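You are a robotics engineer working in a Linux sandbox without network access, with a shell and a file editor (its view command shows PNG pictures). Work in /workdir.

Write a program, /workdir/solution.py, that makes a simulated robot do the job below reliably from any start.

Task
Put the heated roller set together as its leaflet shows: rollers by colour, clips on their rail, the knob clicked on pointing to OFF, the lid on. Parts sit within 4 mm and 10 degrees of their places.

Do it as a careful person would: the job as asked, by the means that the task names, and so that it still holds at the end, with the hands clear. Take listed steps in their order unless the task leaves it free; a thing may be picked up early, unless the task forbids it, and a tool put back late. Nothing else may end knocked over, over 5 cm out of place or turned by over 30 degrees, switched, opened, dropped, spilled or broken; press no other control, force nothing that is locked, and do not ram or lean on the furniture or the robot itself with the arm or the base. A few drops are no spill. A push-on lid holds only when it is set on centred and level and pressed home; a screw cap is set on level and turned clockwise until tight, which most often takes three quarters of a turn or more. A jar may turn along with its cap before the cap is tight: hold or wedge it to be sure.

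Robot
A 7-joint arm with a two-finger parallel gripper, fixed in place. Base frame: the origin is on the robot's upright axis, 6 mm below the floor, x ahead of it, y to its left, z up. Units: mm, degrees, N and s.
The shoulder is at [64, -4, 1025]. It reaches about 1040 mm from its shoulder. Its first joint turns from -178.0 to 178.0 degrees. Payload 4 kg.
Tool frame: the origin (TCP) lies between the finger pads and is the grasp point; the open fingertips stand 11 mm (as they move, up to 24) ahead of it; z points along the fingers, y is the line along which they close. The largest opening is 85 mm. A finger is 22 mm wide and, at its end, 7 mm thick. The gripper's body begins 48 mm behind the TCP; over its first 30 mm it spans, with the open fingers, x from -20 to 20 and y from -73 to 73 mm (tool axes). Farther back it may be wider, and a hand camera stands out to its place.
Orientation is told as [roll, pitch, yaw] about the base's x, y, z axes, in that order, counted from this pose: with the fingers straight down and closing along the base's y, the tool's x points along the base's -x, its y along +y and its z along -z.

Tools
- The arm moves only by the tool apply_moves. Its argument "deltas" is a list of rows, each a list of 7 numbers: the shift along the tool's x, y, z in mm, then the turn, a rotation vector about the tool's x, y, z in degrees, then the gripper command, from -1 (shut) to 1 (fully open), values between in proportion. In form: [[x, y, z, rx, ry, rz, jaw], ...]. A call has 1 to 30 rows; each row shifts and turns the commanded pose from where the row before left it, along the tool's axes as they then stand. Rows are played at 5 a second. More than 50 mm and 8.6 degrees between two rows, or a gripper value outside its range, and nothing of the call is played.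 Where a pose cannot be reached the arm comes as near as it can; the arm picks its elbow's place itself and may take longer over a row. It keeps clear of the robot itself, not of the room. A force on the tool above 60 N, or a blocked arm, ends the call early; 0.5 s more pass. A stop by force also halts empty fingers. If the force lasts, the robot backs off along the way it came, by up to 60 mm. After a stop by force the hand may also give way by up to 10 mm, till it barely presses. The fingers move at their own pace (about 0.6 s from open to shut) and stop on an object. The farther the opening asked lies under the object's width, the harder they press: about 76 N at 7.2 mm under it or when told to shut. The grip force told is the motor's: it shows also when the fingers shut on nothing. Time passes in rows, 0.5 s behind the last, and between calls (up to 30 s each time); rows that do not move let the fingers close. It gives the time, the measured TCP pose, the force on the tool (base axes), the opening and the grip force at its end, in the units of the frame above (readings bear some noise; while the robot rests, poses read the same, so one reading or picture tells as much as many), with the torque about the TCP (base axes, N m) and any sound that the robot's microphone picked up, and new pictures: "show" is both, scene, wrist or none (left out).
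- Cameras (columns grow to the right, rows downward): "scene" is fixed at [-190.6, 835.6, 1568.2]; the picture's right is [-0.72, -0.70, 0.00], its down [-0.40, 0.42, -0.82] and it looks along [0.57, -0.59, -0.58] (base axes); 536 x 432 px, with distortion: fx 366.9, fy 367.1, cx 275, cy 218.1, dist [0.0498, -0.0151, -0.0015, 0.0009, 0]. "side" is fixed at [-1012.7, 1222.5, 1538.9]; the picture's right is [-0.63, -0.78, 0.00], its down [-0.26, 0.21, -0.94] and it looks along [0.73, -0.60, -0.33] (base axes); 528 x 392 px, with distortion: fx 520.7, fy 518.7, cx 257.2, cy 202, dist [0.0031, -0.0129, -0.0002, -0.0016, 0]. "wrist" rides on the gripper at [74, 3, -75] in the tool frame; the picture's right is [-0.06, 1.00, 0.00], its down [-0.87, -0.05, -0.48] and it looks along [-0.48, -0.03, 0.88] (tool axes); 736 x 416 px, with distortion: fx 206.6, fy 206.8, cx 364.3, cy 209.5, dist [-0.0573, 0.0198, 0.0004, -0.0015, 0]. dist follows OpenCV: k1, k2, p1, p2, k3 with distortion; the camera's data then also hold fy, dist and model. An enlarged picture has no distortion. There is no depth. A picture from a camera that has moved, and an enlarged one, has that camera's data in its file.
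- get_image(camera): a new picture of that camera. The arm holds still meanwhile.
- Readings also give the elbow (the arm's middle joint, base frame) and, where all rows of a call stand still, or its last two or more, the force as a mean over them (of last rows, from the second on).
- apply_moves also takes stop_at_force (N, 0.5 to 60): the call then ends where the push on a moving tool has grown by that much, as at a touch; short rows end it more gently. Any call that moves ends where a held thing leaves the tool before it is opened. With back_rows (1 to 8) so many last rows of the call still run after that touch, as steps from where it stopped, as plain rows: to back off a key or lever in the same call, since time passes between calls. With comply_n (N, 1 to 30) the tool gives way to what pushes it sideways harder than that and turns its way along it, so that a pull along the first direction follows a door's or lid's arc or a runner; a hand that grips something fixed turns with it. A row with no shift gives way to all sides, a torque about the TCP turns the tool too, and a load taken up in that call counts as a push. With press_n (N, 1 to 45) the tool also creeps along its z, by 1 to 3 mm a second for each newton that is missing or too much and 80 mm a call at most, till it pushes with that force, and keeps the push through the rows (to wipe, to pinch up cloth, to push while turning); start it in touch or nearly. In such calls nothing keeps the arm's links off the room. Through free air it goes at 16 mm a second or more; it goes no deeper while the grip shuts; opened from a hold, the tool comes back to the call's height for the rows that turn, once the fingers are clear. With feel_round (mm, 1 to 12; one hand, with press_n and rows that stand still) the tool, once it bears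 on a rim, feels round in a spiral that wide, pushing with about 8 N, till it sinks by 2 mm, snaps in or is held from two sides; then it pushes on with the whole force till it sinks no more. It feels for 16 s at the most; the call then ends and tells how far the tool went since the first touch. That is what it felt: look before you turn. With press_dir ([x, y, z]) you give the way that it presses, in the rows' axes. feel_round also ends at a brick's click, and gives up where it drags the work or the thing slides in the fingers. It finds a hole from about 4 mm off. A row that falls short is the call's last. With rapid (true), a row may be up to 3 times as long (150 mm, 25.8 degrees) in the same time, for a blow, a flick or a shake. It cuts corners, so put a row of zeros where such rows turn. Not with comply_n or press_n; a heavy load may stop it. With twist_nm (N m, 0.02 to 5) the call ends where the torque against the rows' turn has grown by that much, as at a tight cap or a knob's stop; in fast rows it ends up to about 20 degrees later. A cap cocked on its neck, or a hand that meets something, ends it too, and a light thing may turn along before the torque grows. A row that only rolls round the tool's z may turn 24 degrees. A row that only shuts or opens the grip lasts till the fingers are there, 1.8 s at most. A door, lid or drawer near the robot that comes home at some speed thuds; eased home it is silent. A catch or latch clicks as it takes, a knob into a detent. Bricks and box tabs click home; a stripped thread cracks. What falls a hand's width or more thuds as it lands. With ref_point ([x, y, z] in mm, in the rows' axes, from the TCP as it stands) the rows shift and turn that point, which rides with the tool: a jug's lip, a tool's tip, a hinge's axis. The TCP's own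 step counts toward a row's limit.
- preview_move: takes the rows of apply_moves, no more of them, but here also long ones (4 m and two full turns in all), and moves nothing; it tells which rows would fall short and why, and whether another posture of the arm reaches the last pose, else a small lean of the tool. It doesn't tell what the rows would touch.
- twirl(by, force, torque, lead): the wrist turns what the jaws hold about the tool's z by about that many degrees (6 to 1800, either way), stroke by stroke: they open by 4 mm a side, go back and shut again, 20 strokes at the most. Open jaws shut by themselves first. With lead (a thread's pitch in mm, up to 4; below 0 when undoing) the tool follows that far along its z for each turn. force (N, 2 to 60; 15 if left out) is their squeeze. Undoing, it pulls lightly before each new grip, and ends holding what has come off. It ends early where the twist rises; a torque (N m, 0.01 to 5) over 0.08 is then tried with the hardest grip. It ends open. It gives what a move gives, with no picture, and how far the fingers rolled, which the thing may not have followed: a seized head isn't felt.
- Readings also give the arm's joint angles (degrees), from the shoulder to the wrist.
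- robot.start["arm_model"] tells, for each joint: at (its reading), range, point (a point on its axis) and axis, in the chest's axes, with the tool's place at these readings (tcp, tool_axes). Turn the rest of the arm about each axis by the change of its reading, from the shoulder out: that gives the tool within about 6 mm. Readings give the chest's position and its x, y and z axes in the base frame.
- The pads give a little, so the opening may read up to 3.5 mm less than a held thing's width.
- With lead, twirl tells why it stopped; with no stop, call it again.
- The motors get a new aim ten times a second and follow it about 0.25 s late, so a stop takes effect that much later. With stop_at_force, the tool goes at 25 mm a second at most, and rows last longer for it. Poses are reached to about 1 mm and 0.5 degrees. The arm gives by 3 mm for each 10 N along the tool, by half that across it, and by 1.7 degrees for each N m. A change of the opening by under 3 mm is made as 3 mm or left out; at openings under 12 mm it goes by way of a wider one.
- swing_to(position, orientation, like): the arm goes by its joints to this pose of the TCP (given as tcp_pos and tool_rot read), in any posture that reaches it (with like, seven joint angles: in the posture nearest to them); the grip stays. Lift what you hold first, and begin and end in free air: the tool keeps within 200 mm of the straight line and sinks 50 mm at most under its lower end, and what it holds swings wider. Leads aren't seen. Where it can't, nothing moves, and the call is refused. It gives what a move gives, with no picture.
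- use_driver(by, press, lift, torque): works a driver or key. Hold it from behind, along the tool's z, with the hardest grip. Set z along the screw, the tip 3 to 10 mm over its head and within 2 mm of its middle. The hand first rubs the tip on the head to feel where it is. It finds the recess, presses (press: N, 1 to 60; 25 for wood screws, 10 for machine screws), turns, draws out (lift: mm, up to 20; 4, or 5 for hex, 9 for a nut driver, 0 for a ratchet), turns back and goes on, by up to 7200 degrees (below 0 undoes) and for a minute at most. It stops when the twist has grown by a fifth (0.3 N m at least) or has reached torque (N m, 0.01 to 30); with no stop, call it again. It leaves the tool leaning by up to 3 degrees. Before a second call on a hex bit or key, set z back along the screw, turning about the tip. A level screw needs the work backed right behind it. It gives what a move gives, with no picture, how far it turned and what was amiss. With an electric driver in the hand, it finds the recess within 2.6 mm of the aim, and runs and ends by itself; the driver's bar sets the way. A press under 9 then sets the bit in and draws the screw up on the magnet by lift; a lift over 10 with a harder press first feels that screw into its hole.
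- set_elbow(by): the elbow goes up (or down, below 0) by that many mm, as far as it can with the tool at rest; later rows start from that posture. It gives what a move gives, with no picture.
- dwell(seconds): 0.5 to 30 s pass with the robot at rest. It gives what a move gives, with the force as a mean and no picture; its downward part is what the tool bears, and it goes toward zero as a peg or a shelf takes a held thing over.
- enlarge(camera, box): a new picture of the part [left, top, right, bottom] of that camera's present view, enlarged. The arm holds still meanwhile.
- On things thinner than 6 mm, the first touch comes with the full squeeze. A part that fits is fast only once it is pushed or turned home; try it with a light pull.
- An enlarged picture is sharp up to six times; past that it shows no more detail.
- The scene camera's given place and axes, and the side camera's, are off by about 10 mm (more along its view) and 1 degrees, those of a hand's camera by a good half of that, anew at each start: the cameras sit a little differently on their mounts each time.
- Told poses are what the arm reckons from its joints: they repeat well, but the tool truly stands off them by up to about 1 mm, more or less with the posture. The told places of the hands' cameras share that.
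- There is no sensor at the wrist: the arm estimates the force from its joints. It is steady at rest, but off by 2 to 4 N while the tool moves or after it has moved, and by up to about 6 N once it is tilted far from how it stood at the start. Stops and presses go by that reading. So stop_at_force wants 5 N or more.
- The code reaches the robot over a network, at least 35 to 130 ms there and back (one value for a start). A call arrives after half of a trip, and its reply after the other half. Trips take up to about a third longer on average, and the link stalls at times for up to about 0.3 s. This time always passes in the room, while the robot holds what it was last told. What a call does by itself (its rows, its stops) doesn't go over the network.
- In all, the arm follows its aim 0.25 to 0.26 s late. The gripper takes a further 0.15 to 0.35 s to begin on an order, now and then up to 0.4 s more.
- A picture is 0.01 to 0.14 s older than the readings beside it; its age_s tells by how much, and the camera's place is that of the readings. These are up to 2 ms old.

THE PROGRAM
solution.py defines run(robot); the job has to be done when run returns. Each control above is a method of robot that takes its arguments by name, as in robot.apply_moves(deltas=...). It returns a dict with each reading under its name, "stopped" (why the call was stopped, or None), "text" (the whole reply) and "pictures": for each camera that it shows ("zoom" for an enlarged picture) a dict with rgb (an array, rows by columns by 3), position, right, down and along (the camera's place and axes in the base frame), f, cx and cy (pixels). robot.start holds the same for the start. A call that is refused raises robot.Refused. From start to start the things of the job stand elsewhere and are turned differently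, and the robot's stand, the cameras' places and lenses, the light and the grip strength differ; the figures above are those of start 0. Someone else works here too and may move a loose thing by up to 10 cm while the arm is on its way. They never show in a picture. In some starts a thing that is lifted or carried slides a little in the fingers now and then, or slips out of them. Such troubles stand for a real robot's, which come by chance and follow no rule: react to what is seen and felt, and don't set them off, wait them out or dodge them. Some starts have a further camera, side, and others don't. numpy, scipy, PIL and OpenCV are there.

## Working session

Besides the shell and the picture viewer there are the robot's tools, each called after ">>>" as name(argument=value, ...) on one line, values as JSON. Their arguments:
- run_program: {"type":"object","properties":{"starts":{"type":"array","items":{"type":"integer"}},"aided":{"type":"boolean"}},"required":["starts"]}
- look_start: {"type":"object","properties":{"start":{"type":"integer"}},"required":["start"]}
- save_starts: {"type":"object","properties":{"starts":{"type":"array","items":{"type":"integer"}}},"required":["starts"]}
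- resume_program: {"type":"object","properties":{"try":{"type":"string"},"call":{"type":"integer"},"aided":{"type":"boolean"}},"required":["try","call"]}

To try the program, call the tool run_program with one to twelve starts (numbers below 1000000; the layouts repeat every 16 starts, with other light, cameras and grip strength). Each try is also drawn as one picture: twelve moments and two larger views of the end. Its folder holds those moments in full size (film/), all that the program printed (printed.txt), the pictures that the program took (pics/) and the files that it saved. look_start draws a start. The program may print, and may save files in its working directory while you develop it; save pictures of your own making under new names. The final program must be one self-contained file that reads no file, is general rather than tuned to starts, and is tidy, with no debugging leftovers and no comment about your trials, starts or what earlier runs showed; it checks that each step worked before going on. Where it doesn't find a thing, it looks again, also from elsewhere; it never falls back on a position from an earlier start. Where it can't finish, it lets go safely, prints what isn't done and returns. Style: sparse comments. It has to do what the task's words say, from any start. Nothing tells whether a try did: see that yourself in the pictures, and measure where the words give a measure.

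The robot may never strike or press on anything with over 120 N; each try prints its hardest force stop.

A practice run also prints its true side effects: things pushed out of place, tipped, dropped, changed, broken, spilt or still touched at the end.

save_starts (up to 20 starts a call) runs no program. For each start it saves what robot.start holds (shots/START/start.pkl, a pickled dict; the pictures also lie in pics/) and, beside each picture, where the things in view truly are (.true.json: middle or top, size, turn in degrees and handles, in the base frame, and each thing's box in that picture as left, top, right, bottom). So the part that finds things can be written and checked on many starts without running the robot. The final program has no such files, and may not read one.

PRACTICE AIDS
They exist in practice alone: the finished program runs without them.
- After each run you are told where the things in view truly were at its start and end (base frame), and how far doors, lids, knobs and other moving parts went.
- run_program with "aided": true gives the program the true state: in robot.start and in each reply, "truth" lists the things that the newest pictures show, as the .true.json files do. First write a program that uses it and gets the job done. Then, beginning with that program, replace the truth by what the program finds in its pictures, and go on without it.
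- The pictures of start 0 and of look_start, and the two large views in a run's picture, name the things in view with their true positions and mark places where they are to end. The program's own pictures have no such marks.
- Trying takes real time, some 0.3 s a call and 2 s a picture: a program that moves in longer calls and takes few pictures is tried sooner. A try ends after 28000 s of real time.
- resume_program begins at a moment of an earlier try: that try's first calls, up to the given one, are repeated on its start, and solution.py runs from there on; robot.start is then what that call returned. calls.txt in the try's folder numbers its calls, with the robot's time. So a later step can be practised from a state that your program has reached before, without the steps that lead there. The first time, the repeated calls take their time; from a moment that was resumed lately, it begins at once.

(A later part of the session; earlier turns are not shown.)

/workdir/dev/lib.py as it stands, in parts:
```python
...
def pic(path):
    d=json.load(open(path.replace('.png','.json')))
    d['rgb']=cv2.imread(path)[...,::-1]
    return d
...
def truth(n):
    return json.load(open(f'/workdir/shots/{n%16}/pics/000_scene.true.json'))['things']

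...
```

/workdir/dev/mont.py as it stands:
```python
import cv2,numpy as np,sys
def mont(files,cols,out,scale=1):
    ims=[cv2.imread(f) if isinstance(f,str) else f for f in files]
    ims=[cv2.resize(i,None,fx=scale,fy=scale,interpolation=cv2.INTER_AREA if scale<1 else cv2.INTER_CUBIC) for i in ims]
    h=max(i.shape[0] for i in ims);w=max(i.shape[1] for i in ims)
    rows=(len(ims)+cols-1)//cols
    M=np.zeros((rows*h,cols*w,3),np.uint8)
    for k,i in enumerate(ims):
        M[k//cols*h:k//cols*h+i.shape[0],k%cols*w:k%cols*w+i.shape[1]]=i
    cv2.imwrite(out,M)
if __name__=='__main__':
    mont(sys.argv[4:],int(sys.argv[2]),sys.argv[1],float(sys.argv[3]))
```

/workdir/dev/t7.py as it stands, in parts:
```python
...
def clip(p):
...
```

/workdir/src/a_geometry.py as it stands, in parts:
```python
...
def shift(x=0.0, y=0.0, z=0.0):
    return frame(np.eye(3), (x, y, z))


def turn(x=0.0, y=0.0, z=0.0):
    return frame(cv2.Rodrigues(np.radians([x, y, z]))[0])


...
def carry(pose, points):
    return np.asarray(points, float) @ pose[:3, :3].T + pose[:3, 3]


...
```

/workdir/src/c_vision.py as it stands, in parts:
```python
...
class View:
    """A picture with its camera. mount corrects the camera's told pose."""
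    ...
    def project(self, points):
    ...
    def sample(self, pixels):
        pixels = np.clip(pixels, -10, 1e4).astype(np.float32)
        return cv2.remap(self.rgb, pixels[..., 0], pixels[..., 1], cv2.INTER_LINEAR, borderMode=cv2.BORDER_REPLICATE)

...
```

View /tmp/m.png

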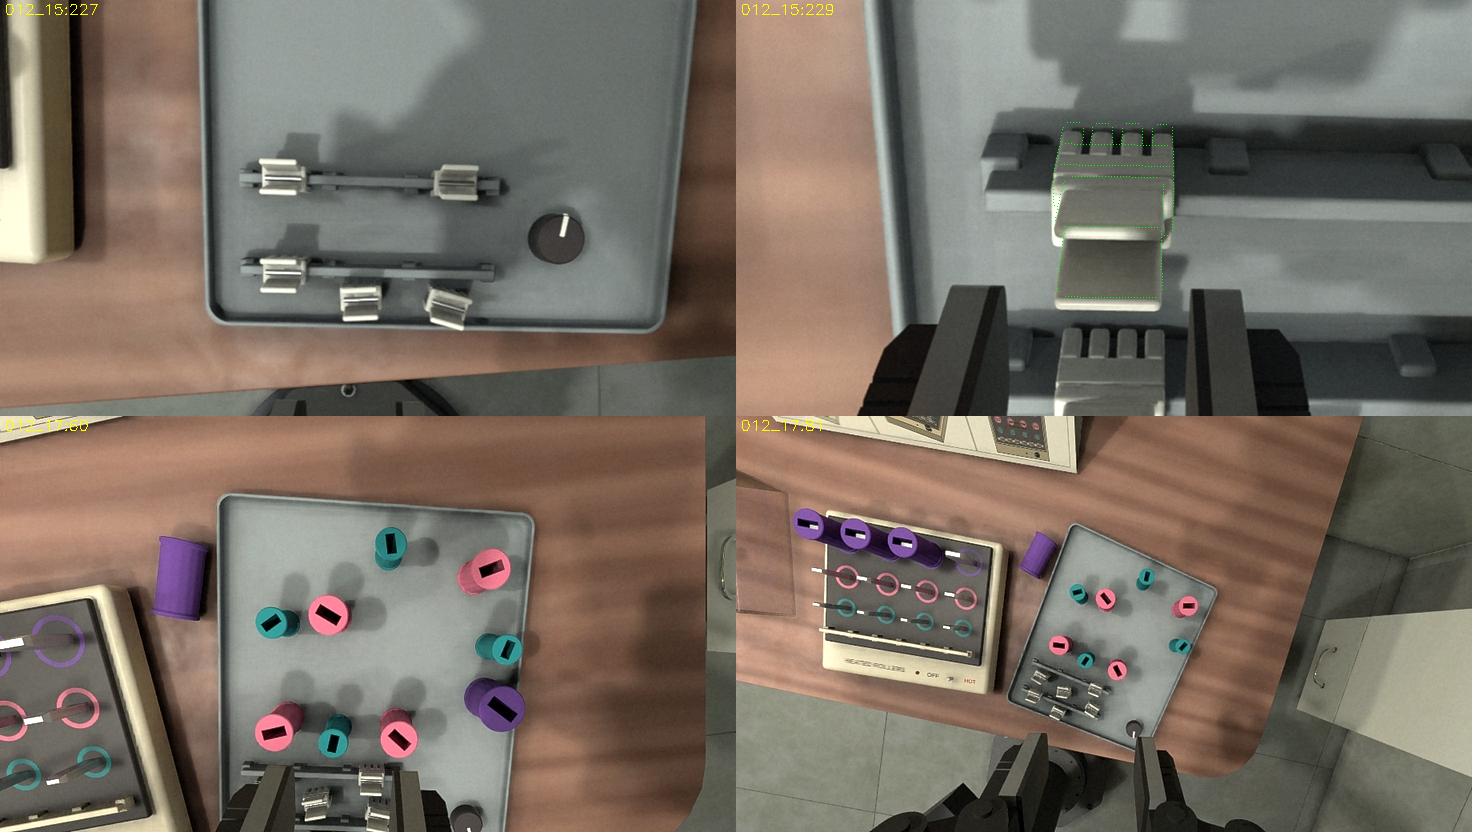

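```bash
cd /workdir && cat > /tmp/a.py <<'E'
exec(open('/workdir/dev/lib.py').read())
ims=[]
for n in (0,1,2,3,4,5,6,8,9,12,13,15):
    T=truth(n); h=[t for t in T if 'heater' in t['name']][0]; s=h['size'][0]/252
    H=shift(*h['centre'][:2],h['foot_top_z'][0])@turn(z=h['yaw'])@shift(y=27*s)
    v=View(pic(f'/workdir/shots/{n}/pics/000_scene.png'))
    xs=np.arange(-700,700,3.);ys=np.arange(520,-440,-3.)
    P=np.stack([*np.meshgrid(xs,ys),np.zeros((len(ys),len(xs)))],-1)*s
    im=v.sample(v.project(carry(H,P)))[...,::-1]; im=(im*110/im.mean()).clip(0,255).astype(np.uint8).copy()
    for y in (200,300): im[int((520-y)/3),::4]=(0,255,0)
    for x in (-200,200): im[::6,int((x+700)/3)]=(0,255,0)
    ims.append(im)
mont(ims,4,'/tmp/m.png')
E
python3 /tmp/a.py; grep -h 'CHECK \(lid\|knob\)' runs/01*/notes.txt | awk '{print $3,$NF}' | sort | tr '\n' ' '
```

```text
knob 0.55 knob 0.57 knob 0.60 knob 0.69 knob 0.69 knob 0.69 knob 0.70 knob 0.74 knob 0.75 knob 0.78 lid 0.54 lid 0.60 lid 0.63 lid 0.64 lid 0.68 lid 0.73 lid 0.77 lid 0.78 lid 0.81 
```

View /tmp/m.png

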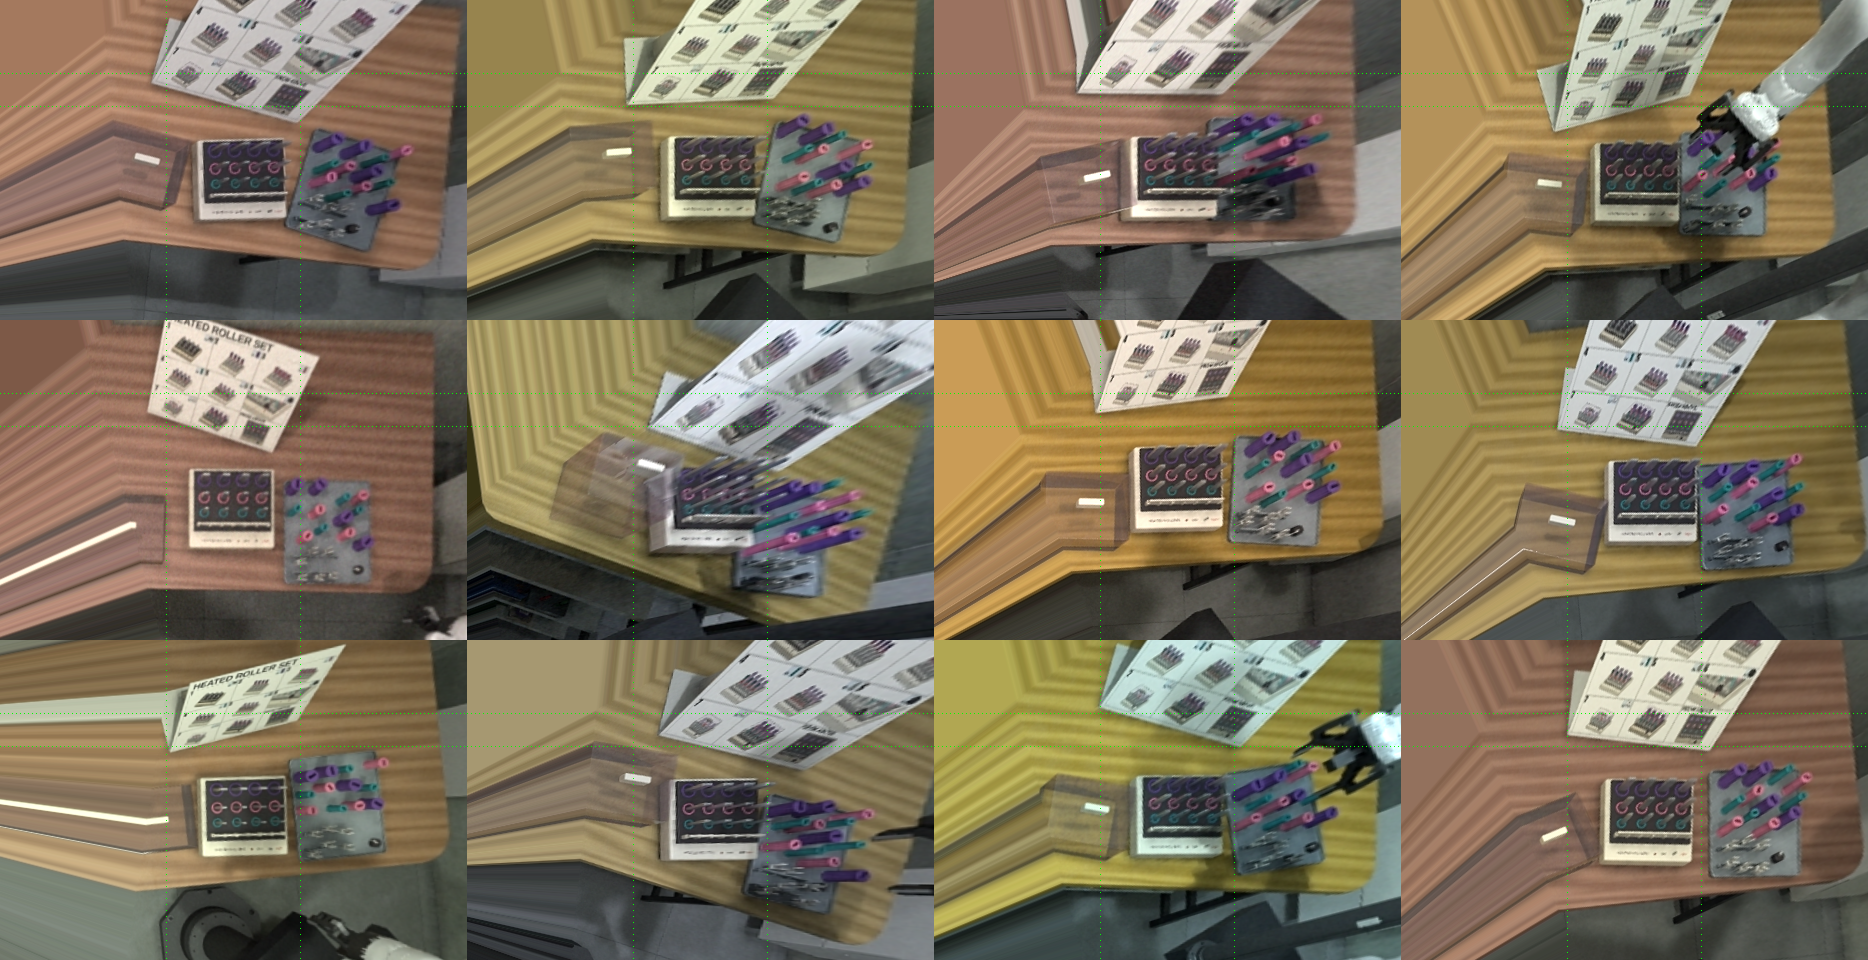

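```bash
cd /workdir && cat src/a_geometry.py src/b_models.py
```

```text
"""Puts the heated roller set together: rollers by colour, clips, knob, lid.

Every thing is found by fitting the edges of a small 3D model to pictures of the hand camera.
The heater's rings serve to calibrate that camera and to measure the size of the set.
"""
from collections import namedtuple

import cv2
import numpy as np
from numpy.linalg import inv, norm
from scipy import ndimage
from scipy.optimize import least_squares
from scipy.spatial import ConvexHull
from scipy.spatial.transform import Rotation


class Trouble(Exception):
    """A step did not work."""


class Dropped(Trouble):
    """The held part has left the fingers."""


# ---------------------------------------------------------------- poses (4 x 4, mm, degrees)

def frame(axes, origin=(0, 0, 0)):
    pose = np.eye(4)
    pose[:3, :3], pose[:3, 3] = axes, origin
    return pose


def shift(x=0.0, y=0.0, z=0.0):
    return frame(np.eye(3), (x, y, z))


def turn(x=0.0, y=0.0, z=0.0):
    return frame(cv2.Rodrigues(np.radians([x, y, z]))[0])


def spun(pose, yaw):
    return frame((turn(z=yaw) @ pose)[:3, :3], pose[:3, 3])


def raised(pose, height):
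    return shift(z=height - pose[2, 3]) @ pose


def carry(pose, points):
    return np.asarray(points, float) @ pose[:3, :3].T + pose[:3, 3]


def turn_vector(pose):
    return Rotation.from_matrix(pose[:3, :3]).as_rotvec(degrees=True)


def bearing(vector):
    return float(np.degrees(np.arctan2(vector[1], vector[0])))


def wrap(angle, period=360):
    return (angle + period / 2) % period - period / 2


def unit(vectors):
    return vectors / np.maximum(norm(vectors, axis=-1, keepdims=True), 1e-9)


def tilt(pose):
    return float(np.degrees(np.arccos(np.clip(pose[2, 2], -1, 1))))


def grid(span, step, axes=((1, 0, 0), (0, 1, 0))):
    ticks = np.arange(-round(span / step), round(span / step) + 1) * step
    return np.stack(np.meshgrid(*[ticks] * len(axes)), -1).reshape(-1, len(axes)) @ np.array(axes, float)


DOWN = frame(np.diag([-1.0, 1.0, -1.0]))


def hand_pose(position, yaw, lean=0.0):
    return shift(*position) @ turn(z=yaw) @ turn(y=lean) @ DOWN


# ---------------------------------------------------------------- models, at the set's nominal size

# A cue weighs log R, G, B so that the inside of an outline scores higher than the outside.
LIGHT = (1 / 3, 1 / 3, 1 / 3)
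DARK = (-1 / 3, -1 / 3, -1 / 3)
EITHER = (0.0, 0.0, 0.0)

Row = namedtuple('Row', 'name cue hue y radius slot')
ROWS = (Row('purple roller', (0.2, -1.0, 0.8), 60, 52, 18.0, (12.0, 4.5)),
        Row('pink roller', (0.5, -1.0, 0.5), 28, 0, 14.5, (9.0, 4.0)),
        Row('teal roller', (-1.0, 0.5, 0.5), 182, -44, 11.5, (7.0, 3.5)))
POST_X = (-84, -28, 28, 84)
BAY_X = (-85, -51, -17, 17, 51, 85)
RAIL_Y, DECK_Y, SHAFT, TRAY_RAILS = -80, -9.25, (69.6, -125), (-72, -120)
POST_Z, RAIL_Z, SHAFT_Z, PANEL_Z, TRAY_Z, TABLE_Z = 47, 20, 2, -8.5, -42.2, -46.7
ROLLER_HEIGHT, CLIP_HEIGHT, KNOB_HEIGHT, KNOB_RADIUS, LID_HEIGHT, HANDLE_TOP = 59.8, 39.3, 16, 13.5, 74.7, 98.6


def circle(x, y, z, radius, corners=48):
    angles = np.arange(corners) * 2 * np.pi / corners
    return np.stack([x + radius * np.cos(angles), y + radius * np.sin(angles), np.full(corners, z)], 1)


def cylinder(x, y, radius, low, high):
    return np.vstack([circle(x, y, low, radius), circle(x, y, high, radius)])


def rectangle(x, y, z, a, b):
    return np.array([[x - a, y - b, z], [x + a, y - b, z], [x + a, y + b, z], [x - a, y + b, z]], float)


def cuboid(x, y, a, b, low, high, rounding=0.0):
    a, b = a - rounding, b - rounding
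    return np.vstack([rectangle(x, y, low + rounding / 2, a, b), rectangle(x, y, high - rounding, a, b)])


class Shape:
    """A convex hull with rounded edges. With a cue its outline is sought; if opaque it hides others."""

    def __init__(self, points, cue=None, rounding=0.0, opaque=True):
        self.points, self.cue, self.rounding, self.opaque = points, cue, rounding, opaque
        self.middle = points.mean(0)
        self.extent = norm(points - self.middle, axis=1).max() + rounding
        if opaque:
            self.planes = np.unique(ConvexHull(points).equations.round(5), axis=0)

    def hides(self, eye, points):
        lengths = norm(points - eye, axis=1)
        rays = (points - eye) / lengths[:, None]
        offset = self.middle - eye
        hidden = offset @ offset - (rays @ offset) ** 2 < self.extent ** 2
        if hidden.any():
            slopes = rays[hidden] @ self.planes[:, :3].T + 1e-12
            crossing = (self.rounding - self.planes[:, :3] @ eye - self.planes[:, 3]) / slopes
            enter = np.where(slopes < 0, crossing, 0).max(1)
            leave = np.where(slopes > 0, crossing, np.inf).min(1)
            hidden[hidden] = enter < np.minimum(leave, lengths[hidden] - 1.2)
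        return hidden


def scaled(shapes, size):
    return [Shape(s.points * size, s.cue, s.rounding * size, s.opaque) for s in shapes]


def heater_shapes():
    shapes = [Shape(cuboid(0, DECK_Y, 113.3, 88.6, PANEL_Z, 0, 1.2), DARK, 1.2, opaque=False),
              Shape(cuboid(0, RAIL_Y, 103.9, 2.45, 0, RAIL_Z - 0.3, 0.8), LIGHT, 0.8),
              Shape(cylinder(*SHAFT, 2.85, PANEL_Z, SHAFT_Z), EITHER),
              Shape(cylinder(18, SHAFT[1], 2.8, PANEL_Z, PANEL_Z + 1.2), DARK, opaque=False)]
    shapes += [Shape(cuboid(34 * i, RAIL_Y, 3.85, 5, 0, 11.8, 0.8), LIGHT, 0.8) for i in range(-3, 4)]
    for row in ROWS:
        a, b = row.slot[0] - 0.6, row.slot[1] - 0.5
        for x in POST_X:
            tip = rectangle(x, row.y, POST_Z - 0.2, a - 1.75, b - 1.75)
            shapes += [Shape(circle(x, row.y, 0, row.radius + 1.5), row.cue, opaque=False),
                       Shape(circle(x, row.y, 0, row.radius - 2.15), tuple(-c for c in row.cue), opaque=False),
                       Shape(np.vstack([cuboid(x, row.y, a, b, 0, POST_Z - 5.4), tip])),
                       Shape(tip, LIGHT, opaque=False)]
    return shapes


def roller_shapes(row):
    radius, top = row.radius - 0.1, ROLLER_HEIGHT
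    slots = [Shape(rectangle(0, 0, z, row.slot[0] - 0.05, row.slot[1] - 0.05), DARK, opaque=False) for z in (0, top)]
    return [Shape(cylinder(0, 0, radius, top - 4, top), row.cue), Shape(cylinder(0, 0, radius, 0, 4), row.cue),
            Shape(cylinder(0, 0, radius - 1.2, 3, top - 3), row.cue), *slots]


def clip_shapes():
    shapes = [Shape(cuboid(0, 0, 11, 6.5, 18.3, 22.3, 0.7), LIGHT, 0.7)]
    for side in (-1, 1):
        wing = [rectangle(0, side * y, z, 8, 0.36) for y, z in ((4.75, 22.3), (7, CLIP_HEIGHT - 1))]
        shapes += [Shape(np.vstack(wing), LIGHT, 1.0), Shape(cuboid(0, side * 4.8, 11, 1.75, 9.9, 18.3, 0.6), LIGHT, 0.6)]
        shapes += [Shape(cuboid(x, side * 4.8, 2, 1.7, 0.4, 11, 0.6), LIGHT, 0.6) for x in (-9, -3, 3, 9)]
    return shapes


def knob_shapes():
    body = np.vstack([cylinder(0, 0, KNOB_RADIUS, 0, KNOB_HEIGHT - 1), circle(0, 0, KNOB_HEIGHT, KNOB_RADIUS - 1)])
    return [Shape(body, DARK), Shape(cuboid(7.9, 0, 5.2, 1.2, KNOB_HEIGHT, KNOB_HEIGHT + 0.6), LIGHT, opaque=False)]


def tray_shapes():
    rim = np.vstack([circle(x, y, 14, 10, 16) for x, y, _ in rectangle(0, 0, 0, 117.5, 143)])
    return [Shape(rim, EITHER, opaque=False)] + [Shape(cuboid(-38, y, 69.5, 2.5, 4.5, 24.5), DARK) for y in TRAY_RAILS]


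def tray_walls():
    walls = ((0, 151, 127.5, 2), (0, -151, 127.5, 2), (125.5, 0, 2, 153), (-125.5, 0, 2, 153))
    return [Shape(cuboid(0, 0, 127, 153, 0, TRAY_Z - TABLE_Z - 1))] + [Shape(cuboid(*wall, 0, 14)) for wall in walls]


def lid_shapes():
    return [Shape(cuboid(0, 0, 118, 93, 0, LID_HEIGHT), DARK, opaque=False),
            Shape(rectangle(0, 0, 0, 115.8, 90.8), LIGHT, opaque=False),
            Shape(cuboid(0, 0, 34.3, 8.25, LID_HEIGHT, HANDLE_TOP, 3), EITHER, 3)]


APPROACH, RELEASE = 8, 3.5  # how much wider than a part the fingers open to take it and to let it go
Kind = namedtuple('Kind', 'name shapes top height radius period width depths grip_yaws squeeze seats entry')


def make_kinds(size):
    """The parts in the leaflet's order.

    top: two figures on the part's top; period: its symmetry; width, depths, grip_yaws, squeeze: how it may be gripped;
    seats: its places in the heater's frame; entry: how far over its seat it begins to slide on.
    """
    def kind(name, shapes, top, height, radius, period, width, depths, grip_yaws, squeeze, seats, entry):
        top = [Shape(points, cue, opaque=False) for points, cue in top]
        seats = [frame(seat[:3, :3], size * seat[:3, 3]) for seat in seats]
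        return Kind(name, scaled(shapes, size), scaled(top, size), size * height, size * radius, period,
                    size * width, depths, grip_yaws, squeeze, seats, size * entry)

    anywhere = range(0, 360, 15)
    rollers = [kind(row.name, roller_shapes(row),
                    [(circle(0, 0, 0, row.radius), np.add(row.cue, 0.12)), (rectangle(0, 0, 0, *row.slot), DARK)],
                    ROLLER_HEIGHT, row.radius, 180, 2 * row.radius, (16, 11), anywhere, 5.5,
                    [shift(x, row.y) for x in POST_X], POST_Z) for row in ROWS]
    clip = kind('clip', clip_shapes(), [(rectangle(0, y, 0, 9, 1.4), LIGHT) for y in (-7, 7)],
                CLIP_HEIGHT, 12, 180, 18, (11, 8, 6), (90, 270), 5,
                [shift(x, RAIL_Y, 2) for x in BAY_X], RAIL_Z - 2)
    knob = kind('knob', knob_shapes(), [(circle(0, 0, 0, KNOB_RADIUS), DARK), (rectangle(7.9, 0, 0, 5.2, 1.3), LIGHT)],
                KNOB_HEIGHT, KNOB_RADIUS, 360, 2 * KNOB_RADIUS, (10, 8), anywhere, 9,
                [shift(*SHAFT, PANEL_Z + 0.5) @ turn(z=180)], SHAFT_Z - PANEL_Z)
    lid = kind('lid', lid_shapes(), [], HANDLE_TOP, 150, 180, 17.7, (15, 10), (0, 180), 9,
               [shift(0, DECK_Y, PANEL_Z)], -PANEL_Z)
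    return [*rollers, clip, knob, lid]


def fingertip(opening):
    """How far the fingertips stand ahead of the TCP."""
    return float(np.sqrt(57.15 ** 2 - (opening / 2 - 5.4) ** 2)) - 33.0


def finger_sections(opening):
    """Cross sections of the fingers, from the tip back: pad, its backing, linkage."""
    tip = fingertip(opening)
    pieces = (((0, 11, 7), (38, 11, 7)), ((4, 7, 8), (9, 7, 14.5), (33, 7, 14.5)), ((33, 9, 14.5), (52, 14, 31), (70, 19, 34)))
    return [[rectangle(0, side * (opening + thick) / 2, tip - back, half, thick / 2) for back, half, thick in piece]
            for side in (-1, 1) for piece in pieces]


def finger_shapes(opening):
    return [Shape(np.vstack(piece), rounding=0.3) for piece in finger_sections(opening)]


def hand_points(opening):
    """Points on the fingers, closest at their tips, and on the gripper's body and camera."""
    points = [cuboid(0, 0, 20, 73, -78, -48), cylinder(0, 0, 45, -140, -80), cuboid(74, 0, 22, 30, -100, -62)]
    for piece in finger_sections(opening):
        for low, high in zip(piece, piece[1:]):
            for ring in (low + share * (high - low) for share in (0, 0.25, 0.6)):
                points += [ring + share * (np.roll(ring, 1, 0) - ring) for share in (0, 0.25, 0.5, 0.75)]
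    return np.vstack(points)


def clearances(points, poses, models):
    """For each of the poses, how near these points come to any of the models (10 mm at the most)."""
    clouds = np.array([carry(pose, points) for pose in poses], np.float32)
    gaps = np.full(clouds.shape[:2], 10.0)
    for shapes, pose in models:
        local = carry(inv(pose), clouds)
        for shape in (s for s in shapes if s.opaque):
            low, high = shape.points.min(0), shape.points.max(0)
            near = (abs(local - (low + high) / 2) < (high - low) / 2 + 10).all(-1)
            heights = local[near] @ shape.planes[:, :3].T + shape.planes[:, 3]
            gaps[near] = np.minimum(gaps[near], heights.max(1) - shape.rounding)
    return gaps.min(1)
```

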